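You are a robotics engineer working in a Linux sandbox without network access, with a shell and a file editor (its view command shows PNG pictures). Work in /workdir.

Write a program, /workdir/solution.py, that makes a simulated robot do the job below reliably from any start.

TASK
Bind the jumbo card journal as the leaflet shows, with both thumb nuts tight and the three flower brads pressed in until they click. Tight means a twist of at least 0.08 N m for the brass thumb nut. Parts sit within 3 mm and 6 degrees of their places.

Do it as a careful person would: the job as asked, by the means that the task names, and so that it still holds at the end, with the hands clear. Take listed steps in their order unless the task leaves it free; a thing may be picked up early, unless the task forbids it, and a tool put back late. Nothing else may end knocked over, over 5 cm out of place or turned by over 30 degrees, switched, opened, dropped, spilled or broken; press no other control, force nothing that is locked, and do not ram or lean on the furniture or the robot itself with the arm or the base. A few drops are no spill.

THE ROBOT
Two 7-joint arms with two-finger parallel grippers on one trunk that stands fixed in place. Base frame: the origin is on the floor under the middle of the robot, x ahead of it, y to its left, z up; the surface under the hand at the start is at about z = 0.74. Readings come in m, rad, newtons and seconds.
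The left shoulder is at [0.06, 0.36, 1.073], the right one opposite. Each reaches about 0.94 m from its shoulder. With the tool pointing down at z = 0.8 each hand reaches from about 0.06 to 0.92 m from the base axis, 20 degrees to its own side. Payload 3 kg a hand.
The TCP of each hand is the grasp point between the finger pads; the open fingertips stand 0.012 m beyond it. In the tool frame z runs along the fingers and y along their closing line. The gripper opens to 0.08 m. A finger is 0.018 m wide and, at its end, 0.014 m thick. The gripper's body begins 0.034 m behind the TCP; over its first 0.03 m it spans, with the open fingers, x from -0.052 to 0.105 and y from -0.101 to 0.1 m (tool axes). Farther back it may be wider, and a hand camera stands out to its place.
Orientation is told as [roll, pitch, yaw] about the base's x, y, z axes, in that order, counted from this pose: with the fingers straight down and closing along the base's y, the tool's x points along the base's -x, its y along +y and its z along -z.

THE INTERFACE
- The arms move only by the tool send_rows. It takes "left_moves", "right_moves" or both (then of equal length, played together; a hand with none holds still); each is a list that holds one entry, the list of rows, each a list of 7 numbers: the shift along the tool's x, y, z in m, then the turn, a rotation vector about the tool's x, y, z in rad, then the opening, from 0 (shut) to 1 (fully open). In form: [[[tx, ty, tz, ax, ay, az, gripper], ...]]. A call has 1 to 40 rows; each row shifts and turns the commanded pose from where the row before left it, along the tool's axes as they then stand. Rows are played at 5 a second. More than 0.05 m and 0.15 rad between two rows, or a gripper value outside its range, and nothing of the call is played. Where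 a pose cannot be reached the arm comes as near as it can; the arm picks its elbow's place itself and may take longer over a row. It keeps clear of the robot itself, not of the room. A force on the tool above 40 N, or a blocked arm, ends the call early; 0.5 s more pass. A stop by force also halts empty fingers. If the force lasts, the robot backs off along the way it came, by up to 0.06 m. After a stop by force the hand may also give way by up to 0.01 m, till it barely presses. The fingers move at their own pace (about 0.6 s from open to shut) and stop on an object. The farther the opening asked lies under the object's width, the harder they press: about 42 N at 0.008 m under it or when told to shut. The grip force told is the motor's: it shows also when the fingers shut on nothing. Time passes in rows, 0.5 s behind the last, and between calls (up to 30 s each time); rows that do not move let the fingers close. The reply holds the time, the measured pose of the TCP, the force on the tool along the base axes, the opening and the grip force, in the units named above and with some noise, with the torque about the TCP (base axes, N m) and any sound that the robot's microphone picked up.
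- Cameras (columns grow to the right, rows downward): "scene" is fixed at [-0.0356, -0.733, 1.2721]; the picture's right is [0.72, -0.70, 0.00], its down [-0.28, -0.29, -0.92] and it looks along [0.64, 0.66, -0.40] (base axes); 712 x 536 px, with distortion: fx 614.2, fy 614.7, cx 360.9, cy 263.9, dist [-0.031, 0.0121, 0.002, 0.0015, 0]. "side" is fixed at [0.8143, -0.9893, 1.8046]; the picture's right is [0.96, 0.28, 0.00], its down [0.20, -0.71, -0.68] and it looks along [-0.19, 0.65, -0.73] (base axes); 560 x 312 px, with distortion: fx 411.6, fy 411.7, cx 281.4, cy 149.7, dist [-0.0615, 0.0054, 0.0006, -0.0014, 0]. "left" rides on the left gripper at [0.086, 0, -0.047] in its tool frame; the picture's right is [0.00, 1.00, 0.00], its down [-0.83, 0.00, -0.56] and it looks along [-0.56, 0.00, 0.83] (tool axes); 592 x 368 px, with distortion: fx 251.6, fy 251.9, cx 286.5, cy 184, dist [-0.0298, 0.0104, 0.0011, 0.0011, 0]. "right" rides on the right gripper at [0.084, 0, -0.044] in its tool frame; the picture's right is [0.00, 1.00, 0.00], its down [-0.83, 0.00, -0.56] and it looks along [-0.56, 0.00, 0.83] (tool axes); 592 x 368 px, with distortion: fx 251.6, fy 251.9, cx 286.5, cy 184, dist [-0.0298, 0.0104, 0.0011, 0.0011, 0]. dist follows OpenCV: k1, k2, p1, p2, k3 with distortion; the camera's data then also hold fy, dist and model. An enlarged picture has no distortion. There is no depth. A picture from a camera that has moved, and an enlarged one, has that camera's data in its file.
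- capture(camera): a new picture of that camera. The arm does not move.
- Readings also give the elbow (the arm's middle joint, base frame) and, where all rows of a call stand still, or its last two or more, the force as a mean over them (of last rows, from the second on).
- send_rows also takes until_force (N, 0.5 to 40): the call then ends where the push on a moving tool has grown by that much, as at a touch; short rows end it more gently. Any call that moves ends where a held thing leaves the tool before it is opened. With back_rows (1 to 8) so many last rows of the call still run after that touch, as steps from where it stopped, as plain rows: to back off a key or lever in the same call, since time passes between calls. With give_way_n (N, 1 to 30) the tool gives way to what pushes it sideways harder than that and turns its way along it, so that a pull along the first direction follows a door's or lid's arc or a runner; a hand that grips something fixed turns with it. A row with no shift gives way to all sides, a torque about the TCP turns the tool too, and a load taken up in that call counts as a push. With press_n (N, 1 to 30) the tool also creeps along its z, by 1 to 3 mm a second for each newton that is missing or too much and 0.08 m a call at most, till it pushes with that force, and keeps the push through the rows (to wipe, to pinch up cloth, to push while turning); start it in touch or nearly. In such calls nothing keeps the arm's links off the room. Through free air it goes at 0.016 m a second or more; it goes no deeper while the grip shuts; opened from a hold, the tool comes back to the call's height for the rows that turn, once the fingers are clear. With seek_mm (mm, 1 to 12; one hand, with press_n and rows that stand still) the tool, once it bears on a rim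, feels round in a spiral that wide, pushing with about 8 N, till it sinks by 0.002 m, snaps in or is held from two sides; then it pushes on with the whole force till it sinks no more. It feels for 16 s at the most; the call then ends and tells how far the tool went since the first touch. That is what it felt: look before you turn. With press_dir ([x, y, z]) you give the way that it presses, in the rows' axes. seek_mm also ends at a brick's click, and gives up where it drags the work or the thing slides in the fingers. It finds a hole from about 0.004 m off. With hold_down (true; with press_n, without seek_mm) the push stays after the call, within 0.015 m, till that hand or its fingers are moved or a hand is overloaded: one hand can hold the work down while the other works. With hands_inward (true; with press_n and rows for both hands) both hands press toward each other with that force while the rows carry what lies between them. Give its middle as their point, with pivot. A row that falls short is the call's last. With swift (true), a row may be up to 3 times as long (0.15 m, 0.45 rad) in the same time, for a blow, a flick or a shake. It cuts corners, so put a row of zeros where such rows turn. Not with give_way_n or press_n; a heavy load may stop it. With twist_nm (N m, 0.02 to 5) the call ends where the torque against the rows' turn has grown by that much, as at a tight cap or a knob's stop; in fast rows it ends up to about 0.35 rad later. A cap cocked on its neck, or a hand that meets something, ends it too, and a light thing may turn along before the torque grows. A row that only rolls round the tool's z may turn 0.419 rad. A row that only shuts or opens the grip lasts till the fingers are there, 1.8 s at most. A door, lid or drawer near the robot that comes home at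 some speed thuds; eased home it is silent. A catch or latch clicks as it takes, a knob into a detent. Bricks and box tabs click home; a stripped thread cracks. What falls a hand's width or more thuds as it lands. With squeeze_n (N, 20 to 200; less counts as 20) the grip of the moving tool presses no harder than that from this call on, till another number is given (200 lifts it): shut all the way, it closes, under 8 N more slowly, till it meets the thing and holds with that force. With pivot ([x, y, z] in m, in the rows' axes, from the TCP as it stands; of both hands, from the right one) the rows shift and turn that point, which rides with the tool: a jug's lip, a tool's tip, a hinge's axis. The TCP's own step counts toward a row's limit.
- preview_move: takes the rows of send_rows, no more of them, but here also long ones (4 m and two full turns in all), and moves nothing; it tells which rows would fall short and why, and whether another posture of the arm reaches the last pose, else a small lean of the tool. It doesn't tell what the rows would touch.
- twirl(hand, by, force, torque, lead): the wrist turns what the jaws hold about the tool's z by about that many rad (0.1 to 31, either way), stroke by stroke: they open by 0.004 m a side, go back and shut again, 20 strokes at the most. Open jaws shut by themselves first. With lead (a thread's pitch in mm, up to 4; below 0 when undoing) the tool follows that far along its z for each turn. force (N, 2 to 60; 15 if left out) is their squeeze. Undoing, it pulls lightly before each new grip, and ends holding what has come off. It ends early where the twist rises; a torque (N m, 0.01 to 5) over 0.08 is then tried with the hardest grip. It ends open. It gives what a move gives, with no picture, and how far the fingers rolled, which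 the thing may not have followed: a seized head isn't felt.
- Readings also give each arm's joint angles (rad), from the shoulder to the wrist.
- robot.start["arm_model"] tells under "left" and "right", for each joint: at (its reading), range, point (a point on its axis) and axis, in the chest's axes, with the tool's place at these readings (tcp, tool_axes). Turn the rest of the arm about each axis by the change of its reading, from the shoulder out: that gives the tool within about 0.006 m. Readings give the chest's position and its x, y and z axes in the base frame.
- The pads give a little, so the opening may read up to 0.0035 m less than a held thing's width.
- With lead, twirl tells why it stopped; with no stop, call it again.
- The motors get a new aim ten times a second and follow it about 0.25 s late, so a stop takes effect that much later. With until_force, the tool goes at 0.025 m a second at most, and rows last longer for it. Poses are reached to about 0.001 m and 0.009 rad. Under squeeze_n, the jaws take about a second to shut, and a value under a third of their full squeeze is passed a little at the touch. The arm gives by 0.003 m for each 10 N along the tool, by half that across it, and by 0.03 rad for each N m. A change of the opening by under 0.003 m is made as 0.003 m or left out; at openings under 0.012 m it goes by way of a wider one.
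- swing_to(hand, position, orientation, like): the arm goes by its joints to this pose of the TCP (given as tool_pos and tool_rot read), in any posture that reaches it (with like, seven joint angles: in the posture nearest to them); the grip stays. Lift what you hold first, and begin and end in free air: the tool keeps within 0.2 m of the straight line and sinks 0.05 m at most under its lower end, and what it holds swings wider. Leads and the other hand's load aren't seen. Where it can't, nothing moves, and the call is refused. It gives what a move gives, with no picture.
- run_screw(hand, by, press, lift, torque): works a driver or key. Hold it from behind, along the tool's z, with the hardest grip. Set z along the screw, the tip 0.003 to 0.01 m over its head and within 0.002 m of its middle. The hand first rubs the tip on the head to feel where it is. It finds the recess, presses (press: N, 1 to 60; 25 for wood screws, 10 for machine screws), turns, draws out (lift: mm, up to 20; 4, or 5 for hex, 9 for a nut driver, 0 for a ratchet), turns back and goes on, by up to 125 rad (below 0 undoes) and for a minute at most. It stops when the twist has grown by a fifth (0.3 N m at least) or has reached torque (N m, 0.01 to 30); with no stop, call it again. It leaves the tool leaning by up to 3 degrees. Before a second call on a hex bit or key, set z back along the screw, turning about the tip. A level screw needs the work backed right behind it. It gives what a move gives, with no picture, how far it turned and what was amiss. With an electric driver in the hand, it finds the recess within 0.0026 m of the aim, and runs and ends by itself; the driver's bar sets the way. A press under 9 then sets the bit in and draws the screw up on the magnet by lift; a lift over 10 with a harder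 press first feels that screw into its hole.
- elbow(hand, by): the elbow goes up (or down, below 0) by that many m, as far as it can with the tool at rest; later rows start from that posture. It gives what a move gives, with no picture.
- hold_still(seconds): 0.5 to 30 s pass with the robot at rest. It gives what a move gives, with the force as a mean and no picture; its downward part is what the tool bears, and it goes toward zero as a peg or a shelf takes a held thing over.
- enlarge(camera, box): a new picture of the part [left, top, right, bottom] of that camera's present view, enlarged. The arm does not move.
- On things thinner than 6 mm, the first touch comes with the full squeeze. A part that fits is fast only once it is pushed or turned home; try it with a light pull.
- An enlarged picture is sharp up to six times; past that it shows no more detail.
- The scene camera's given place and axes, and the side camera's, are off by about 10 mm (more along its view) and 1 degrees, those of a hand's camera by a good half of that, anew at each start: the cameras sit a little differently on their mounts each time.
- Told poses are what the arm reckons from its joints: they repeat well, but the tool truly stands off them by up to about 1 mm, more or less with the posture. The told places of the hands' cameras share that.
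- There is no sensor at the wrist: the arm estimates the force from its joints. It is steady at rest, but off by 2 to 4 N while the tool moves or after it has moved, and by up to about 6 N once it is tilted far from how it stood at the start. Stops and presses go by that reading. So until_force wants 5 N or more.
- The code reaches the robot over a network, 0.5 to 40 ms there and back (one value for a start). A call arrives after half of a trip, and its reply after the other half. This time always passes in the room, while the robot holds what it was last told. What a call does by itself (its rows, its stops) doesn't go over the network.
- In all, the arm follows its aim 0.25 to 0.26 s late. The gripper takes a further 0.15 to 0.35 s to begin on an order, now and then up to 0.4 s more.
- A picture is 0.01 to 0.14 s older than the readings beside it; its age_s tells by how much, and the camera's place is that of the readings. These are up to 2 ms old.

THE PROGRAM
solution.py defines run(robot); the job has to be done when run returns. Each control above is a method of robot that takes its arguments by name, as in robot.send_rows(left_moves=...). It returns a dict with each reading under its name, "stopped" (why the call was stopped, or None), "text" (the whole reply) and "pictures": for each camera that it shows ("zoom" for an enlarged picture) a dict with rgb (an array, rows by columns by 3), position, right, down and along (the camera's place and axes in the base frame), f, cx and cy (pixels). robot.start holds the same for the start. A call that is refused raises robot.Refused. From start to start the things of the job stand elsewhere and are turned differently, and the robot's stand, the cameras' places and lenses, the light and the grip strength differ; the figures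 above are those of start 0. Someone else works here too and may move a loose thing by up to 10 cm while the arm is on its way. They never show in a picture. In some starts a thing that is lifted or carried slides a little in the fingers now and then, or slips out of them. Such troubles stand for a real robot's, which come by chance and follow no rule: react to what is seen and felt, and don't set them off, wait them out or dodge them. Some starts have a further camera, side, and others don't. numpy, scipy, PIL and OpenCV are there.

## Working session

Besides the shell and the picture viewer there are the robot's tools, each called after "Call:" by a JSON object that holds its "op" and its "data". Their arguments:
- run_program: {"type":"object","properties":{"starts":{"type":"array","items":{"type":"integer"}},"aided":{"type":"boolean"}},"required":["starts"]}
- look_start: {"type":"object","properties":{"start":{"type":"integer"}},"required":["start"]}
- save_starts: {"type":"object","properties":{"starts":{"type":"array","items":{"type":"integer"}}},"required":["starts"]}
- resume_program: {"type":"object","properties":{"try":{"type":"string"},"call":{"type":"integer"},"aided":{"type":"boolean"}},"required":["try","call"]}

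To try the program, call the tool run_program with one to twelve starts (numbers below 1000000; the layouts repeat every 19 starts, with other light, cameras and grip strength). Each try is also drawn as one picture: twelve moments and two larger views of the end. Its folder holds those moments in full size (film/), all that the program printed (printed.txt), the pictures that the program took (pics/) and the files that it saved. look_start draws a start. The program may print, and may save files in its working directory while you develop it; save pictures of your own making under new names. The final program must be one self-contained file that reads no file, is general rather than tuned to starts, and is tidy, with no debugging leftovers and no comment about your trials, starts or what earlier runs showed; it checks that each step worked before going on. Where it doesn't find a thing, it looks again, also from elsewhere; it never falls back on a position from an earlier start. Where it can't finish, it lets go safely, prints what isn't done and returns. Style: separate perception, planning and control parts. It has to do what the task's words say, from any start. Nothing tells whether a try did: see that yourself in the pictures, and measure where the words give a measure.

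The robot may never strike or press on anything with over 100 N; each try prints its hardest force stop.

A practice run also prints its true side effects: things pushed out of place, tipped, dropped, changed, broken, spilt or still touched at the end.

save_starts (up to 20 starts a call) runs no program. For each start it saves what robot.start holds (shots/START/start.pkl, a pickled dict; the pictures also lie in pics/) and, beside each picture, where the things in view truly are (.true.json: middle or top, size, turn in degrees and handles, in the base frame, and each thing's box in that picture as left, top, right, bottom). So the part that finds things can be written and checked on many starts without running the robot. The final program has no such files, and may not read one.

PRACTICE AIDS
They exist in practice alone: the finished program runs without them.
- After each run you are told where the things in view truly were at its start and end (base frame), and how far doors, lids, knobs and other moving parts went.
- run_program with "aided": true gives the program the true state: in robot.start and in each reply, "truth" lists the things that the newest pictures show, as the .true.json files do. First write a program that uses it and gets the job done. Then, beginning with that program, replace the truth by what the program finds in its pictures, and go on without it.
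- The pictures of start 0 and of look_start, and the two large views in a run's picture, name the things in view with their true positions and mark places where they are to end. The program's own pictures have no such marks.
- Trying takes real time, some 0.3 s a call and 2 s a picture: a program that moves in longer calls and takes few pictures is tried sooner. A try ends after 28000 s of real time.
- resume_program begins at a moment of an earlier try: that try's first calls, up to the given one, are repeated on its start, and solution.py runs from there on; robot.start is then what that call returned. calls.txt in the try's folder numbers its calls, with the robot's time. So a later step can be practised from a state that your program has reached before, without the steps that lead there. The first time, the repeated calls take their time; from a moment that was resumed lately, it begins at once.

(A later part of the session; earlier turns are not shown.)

```bash
cd /workdir; cat src/46_handling.py
```

```text
# ----------------------------------------------------------------------------
# Control: handling a part
# ----------------------------------------------------------------------------

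APPROACH = 0.03
HOVER = 4 * MM
SQUEEZE = 35.0
TOUCH_FORCE = 11.0


class Handling:
    """One transfer of a part, from taking hold to letting go. The part's pose follows the hand that holds it."""

    def __init__(self, arms, scene, transfer):
        self.arms, self.scene, self.hand = arms, scene, arms.take(transfer.grasp.side)
        self.part, self.grasp, self.place = transfer.part, transfer.grasp, transfer.place
        self.shape, self.held = transfer.part.shape, transfer.grasp.held

    @property
    def holding(self):
        return self.hand.opening == 0 and -4.5 * MM < self.hand.gap - self.grasp.width < 2 * MM

    def check_hold(self):
        self.part.pose = self.hand.pose @ self.held
        if not self.holding:
            raise Mishap("it slipped out of the fingers")

    def carry_to(self, tool):
        try:
            self.arms.travel(self.hand, tool, self.held(self.shape.points))
        finally:
            self.check_hold()

    def pick(self):
        hand, part = self.hand, self.part
        hand.opening = self.grasp.opening
        self.arms.travel(hand, self.grasp.tool.raised(APPROACH))
        view = hand.look(part.pose.t, 0.06 if isinstance(self.shape, Card) else 0.016)
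        fit = fit_below(view, part, self.scene.solids_near(part.pose.t, part))
        if fit.support < FAIR_SUPPORT:
            raise Mishap("it no longer lies where it was seen")
        tool = self.grasp.tool.shifted(fit.pose.t - part.pose.t)
        hand.move(tool.raised(APPROACH / 2), tool, speed=0.025, until_force=TOUCH_FORCE)
        if np.linalg.norm(hand.pose.t - tool.t) > 2.5 * MM:
            raise Mishap("the fingers met something beside it")
        hand.shut(SQUEEZE)
        if not self.holding:
            raise Mishap("the fingers did not close on it")
        self.scene.loose.remove(part)
        hand.move(tool.raised(APPROACH), speed=0.06)
        self.check_hold()

    def look_at_hold(self):
        """Update how the part sits in the fingers; tells how far that is from what was believed."""
        if isinstance(self.shape, Card):
            views = [self.hand.look_in_hand(point, 0.035) for point in self.held(np.vstack([POSTS, np.zeros(3)]))]
        else:
            views = [self.hand.look_in_hand(self.held.t, 0.018)]
        fit = fit_in_hand(views, self.shape, self.held)
        if fit.support < FAIR_SUPPORT:
            raise Mishap("it sits unclearly in the fingers")
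        before, self.held = self.held, fit.pose
        return displacement(before, self.held, self.shape.points)

    def tool_for(self, step, seat):
        """The tool pose that puts the part on its measured seat as it is held now."""
        goal, solids = self.scene.goal(step), self.scene.solids()
        _, tool = plan_place(self.hand.side, self.shape, self.held, self.grasp.width, goal, solids, self.place)
        if tool is None:
            raise Mishap("it cannot be fitted as it is held")
        self.place = tool
        return seat @ goal.inv() @ tool

    def line_up(self, step, seat, height):
        """Hold the part at that height over its seat, until a look shows that it has stayed put in the fingers."""
        self.carry_to(self.place.at_height(OVER_POSTS_Z))
        self.look_at_hold()
        tool = self.tool_for(step, seat)
        for _ in range(4):
            if np.linalg.norm(rotation_between(self.hand.pose, tool)) > 0.3:
                self.carry_to(tool.at_height(OVER_POSTS_Z))
            self.hand.move(tool.raised(height + HOVER), tool.raised(height), speed=0.04)
            self.check_hold()
            self.look_at_hold()
            before, tool = tool, self.tool_for(step, seat)
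            if separation(before, tool) < 3 * MM:
                return tool
        raise Mishap("it keeps sliding in the fingers")

    def lower(self, path):
        """Follow a path downwards with care; tells whether the hand got to its end."""
        self.hand.follow(path, until_force=TOUCH_FORCE)
        self.check_hold()
        return self.hand.pose.t[2] - path[-1].t[2] < 1.5 * MM

    def thread(self, tool, descent):
        """Circle down past the place where the part can catch, more widely if it does; tells whether it got past."""
        path = straight_down(tool, descent.entry + HOVER, descent.catch, 2.5 * MM)
        if self.lower(path + wiggle(tool, descent.catch, descent.clear, (0.6 * MM, 0.6 * MM), 3)):
            return True
        caught = self.hand.pose.t[2] - tool.t[2]
        below = max(caught - 4 * MM, descent.clear)
        path = wiggle(tool, caught + MM, below, (0.8 * MM, 2 * MM), 5)
        return self.lower(path + straight_down(tool, below, descent.clear, MM))

    def descend(self, tool, descent):
        """Lower the part; tells whether to let it go. Lifting a nut that has bitten would lift the journal too."""
        rest = straight_down(tool, descent.clear + MM, descent.release, 4 * MM)
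        if self.thread(tool, descent) and (self.shape is NUT or self.look_at_hold() < 2.5 * MM) and self.lower(rest):
            return True
        return self.shape is NUT and self.hand.pose.t[2] - tool.t[2] < descent.entry - MM

    def insert(self, step, seat):
        descent = plan_descent(step)
        for _ in range(3):
            tool = self.line_up(step, seat, descent.entry + HOVER)
            if self.descend(tool, descent):
                self.let_go()
                self.part.pose = seat
                return
            self.hand.move(tool.raised(descent.entry + 2 * HOVER), speed=0.03)
        raise Mishap("it does not go into its place")

    def set_down(self):
        """Put the part on a free spot, as nearly upright as the hold allows."""
        solids = self.scene.solids()
        spots = free_spots(self.shape, solids)
        tool = plan_set_down(self.hand.side, self.shape, self.held, self.grasp.width, spots, solids) or self.grasp.tool
        self.carry_to(tool.raised(APPROACH))
        self.lower(straight_down(tool, APPROACH, 4 * MM, 5 * MM) + straight_down(tool, 4 * MM, 0, 2 * MM))
        self.let_go()

    def let_go(self):
        self.hand.open_to(self.grasp.width + RELEASE_PLAY)
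        self.rise()

    def rise(self):
        self.hand.move(self.hand.aim.at_height(max(self.hand.pose.t[2], OVER_POSTS_Z)), speed=0.1)

    def abandon(self):
        """Leave the part lying safely and take the hand out of the way."""
        if self.holding:
            self.rise()
            with suppress(Mishap):
                self.set_down()
        if self.hand.opening == 0:
            self.hand.open_to(self.grasp.opening)
        self.rise()
        if self.part not in self.scene.loose:
            self.part.pose = self.scene.fallen(self.part)


# ----------------------------------------------------------------------------
# Control: fastening
# ----------------------------------------------------------------------------

NUT_GRIP = 7.5 * MM
NUT_OPENING = 0.029
NUT_STROKE = 4.4
# A weak grip slips before the first of these torques; all of them are well over what counts as tight.
NUT_TORQUES = (0.2, 0.16, 0.13)
HARDEST_PRESS = 31.0


class NutTurning:
    """Winds a nut that rests on its post down the thread, and twists it tight."""

    def __init__(self, arms, nut, seat):
        hand = arms.nearest(nut.pose.t)
        if stretch(hand.side, tool_pose(nut.pose.t)) > LONGEST_STRETCH - 5 * MM:
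            hand = arms.take(min(arms.hands, key=lambda side: stretch(side, tool_pose(nut.pose.t))))
        self.arms, self.hand, self.nut = arms, hand, nut
        self.end = Pose(t=nut.pose.t).at_height(seat.t[2] + NUT_DROP - THREAD_LENGTH)

    def grip(self, roll):
        side, middle = self.hand.side, self.nut.pose.t
        yaw = bearing(side, middle) - side * np.pi / 4 + roll
        return leaned_into_reach(side, tool_pose(middle + NUT_GRIP * UP, yaw=yaw), middle)

    def way_left(self):
        """How far the nut is seen to be from the end of the thread."""
        self.hand.settle()
        fit = fit_on_seat([self.hand.look(self.nut.pose.t, 0.02)], NUT, self.nut.pose, ())
        if fit.support < FAIR_SUPPORT:
            raise Mishap("it is not seen on its post")
        self.nut.pose = self.end.at_height(fit.pose.t[2])
        return self.nut.pose.t[2] - self.end.t[2]

    def wind_down(self):
        for _ in range(4):
            strokes = min(round(self.way_left() / THREAD_PITCH * 2 * np.pi / NUT_STROKE), 5)
            if strokes < 1:
                break
            self.hand.move(self.grip(NUT_STROKE / 2).raised(-0.2 * MM * strokes), until_force=TOUCH_FORCE)
            for _ in range(strokes):
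                self.hand.wind(NUT_STROKE, 2 * NUT.radius)

    def twist(self, angle, **options):
        self.hand.move(self.grip(np.sign(angle)))
        reply = self.hand.twirl(by=angle, lead=float(np.sign(angle)) * THREAD_PITCH / MM, **options)
        self.hand.opening = NUT_OPENING
        return reply["stopped"] or ""

    def tighten(self):
        """Tells whether the nut took the torque at the end of the thread; one that binds before is backed off."""
        self.hand.opening = NUT_OPENING
        self.arms.travel(self.hand, self.grip(NUT_STROKE / 2).raised(APPROACH))
        for torque in NUT_TORQUES:
            self.wind_down()
            if "torque asked" in self.twist(3 * np.pi, torque=torque):
                if self.way_left() < 1.5 * MM:
                    return True
                self.twist(-3 * np.pi)
                self.hand.open_to(NUT_OPENING)
        return False


def press_brad(arms, brad):
    """Press a brad that stands in its hole with the shut fingertips, harder and harder, until it clicks."""
    hand, top = arms.nearest(brad.pose.t), brad.pose.t + (BRAD.half_height + FINGERTIP) * UP
    tool = leaned_into_reach(hand.side, tool_pose(top, yaw=tool_angles(hand.pose)[2]), brad.pose.t)
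    hand.opening = 0.0
    arms.travel(hand, tool.raised(0.01))
    idle, clicks = hand.push, arms.clicks
    for depth in np.arange(6, 32, 2.5) * MM:
        hand.move(tool.raised(-depth), speed=0.015, until_force=HARDEST_PRESS)
        if arms.clicks > clicks or hand.push - idle > HARDEST_PRESS - 3:
            break
    hand.move(tool.at_height(OVER_POSTS_Z), speed=0.06)


def straighten_cover(arms, seen, seat):
    """Take the cover by its block and ease it from where it is seen to the middle of the play that its holes leave."""
    def grip(cover):
        tool = tool_pose(cover(COVER.handle.pose.t), yaw=cover.yaw).at_height(seat.t[2] + 0.0145)
        return leaned_into_reach(hand.side, tool, seat.t)

    hand, opening = arms.nearest(seat.t), 2 * COVER.handle.half[1] + 0.012
    hand.opening = opening
    arms.travel(hand, grip(seen).raised(APPROACH))
    if not hand.move(grip(seen), speed=0.025, until_force=TOUCH_FORCE)["stopped"]:
        hand.shut(SQUEEZE)
        hand.move(grip(seat), speed=0.01, until_force=TOUCH_FORCE)
        hand.open_to(opening)
    hand.move(grip(seat).at_height(OVER_POSTS_Z), speed=0.06)
```

```bash
cd /workdir; cat src/50_job.py
```

```text
# ----------------------------------------------------------------------------
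# The job
# ----------------------------------------------------------------------------

ATTEMPTS = 14


class Job:
    """Works through the leaflet's steps, going on only when a step is seen or felt to be done."""

    def __init__(self, robot):
        self.scene = Scene()
        self.arms = Arms(robot, self.scene)
        self.lookout = Lookout(self.arms, self.scene)
        self.to_do = list(STEPS)

    def carry_out(self, step, transfer):
        """Carry out one transfer; after a mishap the part is left lying and the hand is clear of it."""
        handling = Handling(self.arms, self.scene, transfer)
        try:
            if transfer.final:
                seat = self.lookout.measure_seat(handling.hand, step, transfer.place)
                handling.pick()
                handling.insert(step, seat)
            else:
                handling.pick()
                handling.look_at_hold()
                handling.set_down()
        except Exception as trouble:
            print(f"{transfer.part.kind}: {trouble}.")
            handling.abandon()
            raise

    def fasten(self, step, part, clicks):
        """Tighten a nut, or press a brad unless it has clicked since that count of clicks."""
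        if part.shape is NUT and not NutTurning(self.arms, part, self.scene.seat(step)).tighten():
            raise Unfinished("a nut does not come tight")
        if part.shape is BRAD and self.arms.clicks == clicks:
            press_brad(self.arms, part)
            if self.arms.clicks == clicks:
                raise Mishap("it does not click")

    def put_aside(self, part, is_in_the_way):
        """Move a part to a free spot for as long as it is in the way."""
        history = []
        while part and len(history) < 4 and is_in_the_way(part):
            transfer = self.scene.removal(part, history)
            if transfer is None:
                return
            history.append(transfer)
            with suppress(Mishap):
                self.carry_out(None, transfer)
            part = self.lookout.find_again(part)

    def make_room(self, part):
        """Look closely at a neighbour that keeps the hand from a part, and move it if it really does."""
        def blocked(_neighbour=None):
            return self.scene.removal(part) is None

        neighbour = blocked() and self.scene.hindrance(part)
        if neighbour:
            self.put_aside(self.lookout.find_again(neighbour), blocked)

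    def plan(self, step, history, part):
        """The next transfer for a step; if there is none, the table is searched and room is made round its parts."""
        scene = self.scene
        transfer = scene.choose(step, history, part) or scene.choose(step, history, self.lookout.find_another(step.kind))
        for other in list(scene.loose):
            if transfer is None and other.kind == step.kind and other in scene.loose:
                self.make_room(other)
                transfer = scene.choose(step, history, other)
        return transfer

    def clear_behind_jig(self):
        """Move the small parts out from behind the jig that the growing journal would shut in."""
        for part in list(self.scene.loose):
            if part in self.scene.loose and self.scene.will_be_shut_in(part):
                with suppress(Mishap):
                    self.make_room(part)
                    self.put_aside(part, self.scene.will_be_shut_in)

    def do_step(self, step):
        scene, clicks = self.scene, self.arms.clicks
        history, trouble = [], "it does not get to its place"
        part = next((part for part in scene.loose if part.kind == step.kind and step.kind in CARD_HUES), None)
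        for _ in range(ATTEMPTS):
            try:
                part = part and self.lookout.follow(part, step)
                if part and scene.is_seated(step, part.pose):
                    self.fasten(step, part, clicks)
                    scene.count_as_fitted(step, part)
                    return
                transfer = self.plan(step, history, part)
                if transfer is None:
                    raise Unfinished(f"{step.kind}: it is not found where a hand can take it")
                part = transfer.part
                history.append(transfer)
                self.carry_out(step, transfer)
            except Mishap as mishap:
                trouble = str(mishap)
        raise Unfinished(f"{step.kind}: {trouble}")

    def square_up(self):
        """Straighten the front cover if fastening has pushed it aside."""
        cover = next(part for part in self.scene.fitted if part.shape is COVER)
        for _ in range(2):
            with suppress(Mishap):
                fit = self.lookout.fit_card(cover)
                seen = flat_pose(fit.pose.t, fit.pose.yaw).at_height(cover.pose.t[2])
                if fit.support < FAIR_SUPPORT or not 1.5 * MM < displacement(seen, cover.pose, BRAD_HOLES) < 8 * MM:
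                    return
                straighten_cover(self.arms, seen, cover.pose)

    def bind(self):
        for hand in self.arms.hands.values():
            self.arms.calibrate(hand)
        self.lookout.search(lambda: not self.scene.missing())
        while self.to_do:
            if self.to_do[0].kind in CARD_HUES:
                self.clear_behind_jig()
            self.do_step(self.to_do[0])
            self.to_do.pop(0)
        self.square_up()

    def withdraw(self):
        for hand in self.arms.hands.values():
            with suppress(Mishap):
                self.arms.park(hand)


def run(robot):
    job = Job(robot)
    try:
        job.bind()
        print("The journal is bound: both nuts are tight and the three brads have clicked.")
    except Exception as trouble:
        undone = ", ".join(step.kind for step in job.to_do) or "squaring up the cover"
        print(f"Stopped ({trouble}). Not done: {undone}.")
    job.withdraw()
```

```bash
cd /workdir; cat src/34_steps.py src/30_paths.py; cat dev/e_zoff.py
```

```text
# ----------------------------------------------------------------------------
# Planning: the leaflet's steps and what is known of the table
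# ----------------------------------------------------------------------------

DEEPEST_BEAD_CARRY = 30 * MM
NUT_DROP = 4 * MM
BRAD_STANDOFF = 2 * MM

# A step's seat, where its part rests until it is fastened, and its landmarks are given in the frame of the back cover.
Step = namedtuple("Step", "kind seat landmark points")


def leaflet_steps():
    tips, level, steps = POSTS + POST_HEIGHT * UP, 0.0, []
    for bead, card in LAYERS:
        steps += [Step(bead, post + (level + BEAD.foot) * UP, POST, tip[None]) for post, tip in zip(POSTS, tips)]
        level += BEAD_HEIGHT + SHAPES[card].foot
        steps.append(Step(card, level * UP, POST, tips))
    steps += [Step("nut", tip + (NUT.foot - NUT_DROP) * UP, POST, tip[None]) for tip in tips]
    holes = BRAD_HOLES + level * UP
    return steps + [Step("brad", hole + (BRAD.half_height + BRAD_STANDOFF) * UP, HOLE, hole[None]) for hole in holes]


STEPS = leaflet_steps()
KIT = Counter(step.kind for step in STEPS)

# Heights over a part's seat: where its foot meets the post or hole, between which it may catch, where it is let go.
Descent = namedtuple("Descent", "entry catch clear release")


def plan_descent(step):
    shape = SHAPES[step.kind]
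    entry = step.points[0, 2] + shape.foot - step.seat[2]
    if shape in (NUT, BRAD):
        return Descent(entry, entry, entry - 3 * MM, entry - 3 * MM if shape is BRAD else 0.0)
    release = max(entry - shape.foot - DEEPEST_BEAD_CARRY, 0.0) if shape is BEAD else 0.0
    return Descent(entry, entry - SHOULDER_DEPTH + MM, max(entry - SHOULDER_DEPTH - 3 * MM, 0.0), release)


def aligned_seat(step, jig, measured):
    """The step's seat in the base frame, given where its landmarks were measured."""
    expected = jig(step.points)
    seat = (jig @ Pose(t=step.seat)).shifted(measured.mean(0) - expected.mean(0))
    if len(measured) == 1:
        return seat
    yaws = [np.arctan2(*(points[0] - points[1])[1::-1]) for points in (measured, expected)]
    return seat.turned(wrap(yaws[0] - yaws[1]) * UP, measured.mean(0))


def wiggle(tool, top, bottom, radii, turns):
    """Poses that circle down over the tool pose and end in line with it again."""
    shares = np.linspace(0, 1, 5 * turns)
    angles, radius = 2 * np.pi * turns * shares, np.interp(shares, (0, 1), radii)
    shifts = np.column_stack([radius * np.cos(angles), radius * np.sin(angles), top + (bottom - top) * shares])
    return [tool.shifted(shift) for shift in shifts] + [tool.raised(bottom)]


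def straight_down(tool, top, bottom, step):
    return [tool.raised(rise) for rise in np.linspace(top, bottom, int(np.ceil((top - bottom) / step)) + 1)[1:]]


class Scene:
    """Where the board and the parts are known to be."""

    def __init__(self):
        self.board = self.jig = None
        self.fixtures, self.loose, self.fitted = [], [], []

    def set_board(self, board):
        self.board, self.jig = board, board.raised(BACK_COVER.foot)
        self.fixtures = [solid.moved(board) for solid in FIXTURES]
        self.fixtures += [solid.moved(self.jig) for solid in BACK_COVER.solids]

    def seat(self, step):
        return self.jig @ Pose(t=step.seat)

    def goal(self, step):
        """The pose in which the step's part is let go."""
        return self.seat(step).raised(plan_descent(step).release)

    def is_seated(self, step, pose):
        """Whether a part in this pose is down on the step's post or in its hole."""
        shape, offset = SHAPES[step.kind], self.seat(step).inv() @ right_way_up(Part(step.kind, pose))
        points = POSTS if isinstance(shape, Card) else np.zeros((1, 3))
        return (displacement(offset.at_height(0), Pose(), points) < 6 * MM and -7 * MM < offset.t[2] < 2.5 * MM
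                and angle_between(offset.axis, UP) < (20 if shape is BRAD else 6) * DEG)

    def count_as_fitted(self, step, part):
        self.loose = [other for other in self.loose if other is not part]
        self.fitted.append(Part(step.kind, self.seat(step)))

    def solids(self, *but):
        return self.fixtures + [solid for part in self.loose + self.fitted if part not in but for solid in part.solids]

    def solids_near(self, point, *but):
        return [solid for solid in self.solids(*but) if solid.distance(point) < 0.08]

    def solids_round_tip(self, tip):
        """What may hide a post's end, which the post itself does not."""
        return [solid for solid in self.solids_near(tip) if solid.distance(tip) > 3 * MM]

    def missing(self):
        return KIT - Counter(part.kind for part in self.loose + self.fitted)

    def small_parts(self):
        return [part for part in self.loose + self.fitted if isinstance(part.shape, Round)]

    def knows_part_at(self, point):
        return any(np.linalg.norm(part.pose.t - point) < 0.011 for part in self.small_parts())

    def knows_card_at(self, pose):
        return any(displacement(part.pose, pose, POSTS) < 5 * MM
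                   for part in self.loose + self.fitted if isinstance(part.shape, Card))

    def on_a_card(self, point):
        sheets = [part.solids[0] for part in self.loose + self.fitted if isinstance(part.shape, Card)]
        return not in_sight(sheets + [BACK_COVER.sheet.moved(self.jig)], OVERHEAD, point - 0.1 * UP)

    def fallen(self, part):
        """The part's pose after a straight fall onto what is known to be under it."""
        drops = np.arange(0, 0.4, 2 * MM)
        points = part.pose(part.shape.points) - drops[:, None, None] * UP
        return part.pose.raised(-drops[np.argmax(clearance(self.solids(part), points, 2 * MM) < MM)])

    def hides_place(self, step, part):
        return clearance(part.solids, self.jig(step.points), 0.02) < 0.015

    def choose(self, step, history, first_choice):
        """The best transfer for a step; a part that was handled already goes before the others."""
        parts = sorted((part for part in self.loose if part.kind == step.kind),
                       key=lambda part: (part is not first_choice, np.linalg.norm(part.pose.t - self.seat(step).t)))
        best = None
        for part in parts:
            goal = None if self.hides_place(step, part) else self.goal(step)
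            bound = best.cost - 0.5 if best else np.inf
            best = plan_transfer(part, goal, self.solids(part), self.board.R[:, 0], history, bound) or best
            if best and part is first_choice:
                break
        return best

    def removal(self, part, history=()):
        """The best transfer of a part to a free spot."""
        return plan_transfer(part, None, self.solids(part), self.board.R[:, 0], history)

    def will_be_shut_in(self, part):
        """Whether a small part lies behind the jig where it is hard to take once the journal stands in front of it."""
        ahead, aside, _ = self.jig.inv()(part.pose.t)
        if isinstance(part.shape, Card) or ahead < 0.03 or abs(aside) > 0.22:
            return False
        journal = [solid for step in STEPS for solid in Part(step.kind, self.seat(step)).solids]
        return not plan_transfer(part, None, self.solids(part) + journal, self.board.R[:, 0], bound=2 * REGRASP_COST)

    def hindrance(self, part):
        """A loose neighbour without which the part could be taken."""
        for other in self.loose:
            if other is not part and clearance(other.solids, part.pose(part.shape.points), 0.04) < 0.035 \
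                    and plan_transfer(part, None, self.solids(part, other), self.board.R[:, 0]):
                return other
        return None


# ----------------------------------------------------------------------------
# Planning: reach, routes and viewpoints
# ----------------------------------------------------------------------------

LONGEST_STRETCH = 0.715
WIDEST_WRIST_TURN = 2.6
FARTHEST_ACROSS = 0.22
TRAVEL_HEIGHTS = (0.805, 0.85, 0.89, 0.93)
TRAVEL_MARGIN = 0.015
OVER_POSTS_Z = 0.85
PALM_MARGIN = 4 * MM


def bearing(side, point):
    """The direction from that side's shoulder to a point."""
    return float(np.arctan2(point[1] - side * SHOULDER[1], point[0] - SHOULDER[0]))


def wrist_turn(side, pose):
    """How far the last joint is from the middle of its range."""
    return wrap(tool_angles(pose)[2] - bearing(side, pose.t) + side * np.pi / 4)


def stretch(side, pose):
    """The distance from the shoulder to the wrist."""
    to_shoulder = SHOULDER * (1, side, 1) - (pose.t - 0.207 * pose.axis)
    along = to_shoulder @ pose.axis
    return np.hypot(along, np.linalg.norm(to_shoulder - along * pose.axis) - 0.088)


def strain(side, pose):
    """A cost that grows near the arm's limits and is infinite beyond them."""
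    length, twist = stretch(side, pose), abs(wrist_turn(side, pose))
    if length > LONGEST_STRETCH or twist > WIDEST_WRIST_TURN or side * pose.t[1] < -FARTHEST_ACROSS:
        return np.inf
    return (max(length - 0.685, 0) / 0.02) ** 2 + 0.08 * twist ** 2


def leaned_into_reach(side, pose, about, most=6 * DEG):
    """The pose, leaning outwards about a point by the few degrees that the arm may need to reach it."""
    axis = turn(bearing(side, about) * UP) @ (0, -1, 0)
    for _ in range(12):
        if stretch(side, pose) > LONGEST_STRETCH - 2 * MM:
            pose = pose.turned(most / 12 * axis, about)
    return pose


def drawn_into_reach(side, pose):
    away = turn(bearing(side, pose.t) * UP)[:, 0]
    return pose.shifted(-1.2 * max(stretch(side, pose) - LONGEST_STRETCH + 5 * MM, 0) * away)


def hand_clearance(solids, pose, gap, enough, shifts=np.zeros((1, 3))):
    """How far the hand is from the solids, for each shift of its pose."""
    fingers = clearance(solids, pose(finger_points(gap)) + shifts[:, None], enough)
    palm = clearance(solids, pose(PALM_POINTS) + shifts[:, None], enough + PALM_MARGIN)
    return np.minimum(fingers, palm - PALM_MARGIN)


def path_through(side, poses, step, turn_step):
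    """Poses along straight lines through the given ones, easing in and out and keeping the wrist within its range."""
    knots = np.array([np.r_[pose.t, tool_angles(pose)] for pose in poses])
    knots[:, 5] = [wrist_turn(side, pose) + bearing(side, pose.t) - side * np.pi / 4 for pose in poses]
    change = np.diff(knots, axis=0)
    lengths = np.maximum(np.linalg.norm(change[:, :3], axis=1) / step, np.linalg.norm(change[:, 3:], axis=1) / turn_step)
    marks = np.r_[0, np.cumsum(lengths + 1e-9)]
    count = int(np.ceil(marks[-1]))
    shares = np.r_[0.5, np.ones(count - 1), 0.5, 0.15] if count > 1 else np.ones(1)
    times = marks[-1] * np.cumsum(shares) / shares.sum()
    return [tool_pose(knot[:3], *knot[3:]) for knot in zip(*[np.interp(times, marks, column) for column in knots.T])]


def plan_route(side, start, end, solids, gap, load=None):
    """Waypoints that rise from the start, cross over everything and come straight down on the end.

    load holds the points of a carried part in the tool frame. If no route is quite free, the best one is given.
    """
    def room_at(pose):
        if stretch(side, pose) > max(LONGEST_STRETCH, stretch(side, start)) + MM:
            return -1.0
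        room = hand_clearance(solids, pose, round(gap, 3), TRAVEL_MARGIN)[0]
        return room if load is None else min(room, clearance(solids, pose(load), TRAVEL_MARGIN))

    def drawn_in(pose):
        away = (pose.t - SHOULDER * (1, side, 1)) * (1, 1, 0)
        return pose.shifted(-unit(away) * max(np.linalg.norm(away) - 0.58, 0))

    routes, wanted = [], min(room_at(start), room_at(end)) - MM
    for z in TRAVEL_HEIGHTS:
        first, last = (pose.at_height(max(pose.t[2], z)) for pose in (start, end))
        for waypoints in ([first, last], [first, drawn_in(first), drawn_in(last), last]):
            routes.append((min(map(room_at, path_through(side, waypoints, 0.012, 0.1))), waypoints + [end]))
            if routes[-1][0] >= max(wanted, 8 * MM):
                return routes[-1][1]
    return max(routes, key=lambda route: route[0])[1]


def plan_viewpoints(side, mount, target, solids, count, distance):
    """Tool poses from which the camera sees the target from well spread directions."""
    candidates = []
    for yaw, pitch, sideways, forward, further in product((0, -0.6, 0.6, -1.2, 1.2, -1.8, 1.8), (0, -0.3, -0.55, 0.3),
                                                          (0, -0.6, 0.6), (-0.45, -0.1, 0.25), (0, 0.05, 0.12)):
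        tool = tool_pose((0, 0, 0), 0, pitch, bearing(side, target) + yaw)
        ray = tool.R @ mount.R @ unit((sideways, forward, 1))
        tool = tool.shifted(target - (distance + further) * ray - tool(mount.t))
        cost = strain(side, tool) + 0.7 * abs(yaw) + abs(pitch) + 10 * further + 5 * max(ray[2] + 0.65, 0)
        if cost < np.inf:
            candidates.append((cost, ray, tool))
    rays, chosen = [], []

    def merit(candidate):
        cost, ray, tool = candidate
        sameness = sum(max(0.8 - angle_between(ray, other), 0) for other in rays)
        return -cost - 4 * sameness - (np.linalg.norm(tool.R - chosen[-1].R) if chosen else 0)

    while candidates and len(chosen) < count:
        candidates.sort(key=merit)
        while candidates:
            _, ray, tool = candidates.pop()
            if tool.t[2] > BOARD_Z + 0.06 and hand_clearance(solids, tool, FULL_GAP, 0.02)[0] > 0.019 \
                    and in_sight(solids, tool(mount.t), target - 0.012 * ray):
                rays.append(ray)
                chosen.append(tool)
                break
    return chosen


def plan_sightings(side, place):
    """Tool poses near a placing pose and turned like it, so that what is seen from them shares the arm's error there."""
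    heading = turn(tool_angles(place)[2] * UP)
    return [drawn_into_reach(side, place.shifted(heading @ shift).at_height(OVER_POSTS_Z + 0.005))
            for shift in ((0.03, 0.045, 0), (0, 0, 0), (0.03, -0.045, 0))]


from rv import *
import re
rows=[]
for d in sorted(glob.glob('/workdir/runs/01[79]_*')+glob.glob('/workdir/runs/023_*')):
    V=pickle.load(open(d+'/views.pkl','rb')); m=pickle.load(open(d+'/state_0.pkl','rb'))['m']
    def hand(n):
        n=max(k for k in V if k<=n); return 'L' if np.allclose(V[n][5],m[1][1]) else 'R'
    D={h:{k:[] for k in('bead','seat','card','nut','hole')} for h in 'LR'}; step=None; lines=open(d+'/log.txt').readlines()
    for i,l in enumerate(lines):
        if l.startswith('STEP'): step=int(l.split()[1])
        if k:=re.match(r' found \w+ bead \[([-\d.]+), ([-\d.]+), ([\d.]+)\] ([\d.]+) @(\d+)',l):
            z=float(k[3])*1e3
            if float(k[4])<3 and z<758: D[hand(int(k[5]))]['bead'].append(z-(744.5 if z<749.5 else 754.5))
        if (k:=re.match(r'\s+seat .* z ([\d.]+) [\d.]+ s([\d.]+)/\d+ @(\d+)',l)) and float(k[2])>0.7:
            h=hand(int(k[3])); z=float(k[1])
            if step<15: D[h]['seat' if 'bead' in STEPS[step].kind else 'card'].append(z-752.4-STEPS[step].seat[2]*1e3)
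            elif step<17 and 'torque asked' in lines[i-1]: D[h]['nut'].append(z-814.4)
        if step and step>16 and (k:=re.match(r'\s+mark \[.*, ([-\d.]+)\] s([\d.]+)/\d+ @(\d+)',l)): D[hand(int(k[3]))]['hole'].append(float(k[1]))
    for h in 'LR':
        rows.append((d[-12:],h,[np.median(v) if v else np.nan for v in D[h].values()],[np.std(v) if len(v)>2 else np.nan for v in D[h].values()]))
rows.sort(key=lambda r:np.nanmean(r[2]))
print('bead seat card nut hole')
for r in rows[:7]+rows[-7:]: print(r[0],r[1],np.round(r[2],1))
A=np.array([r[2] for r in rows]); print('mean',np.nanmean(A,0).round(2),'sd',np.nanstd(A,0).round(2),'within',np.nanmedian([r[3] for r in rows],0).round(2))
print('sd of differences'); print(np.array([[np.nanstd(A[:,i]-A[:,j]) for j in range(5)] for i in range(5)]).round(2))
```

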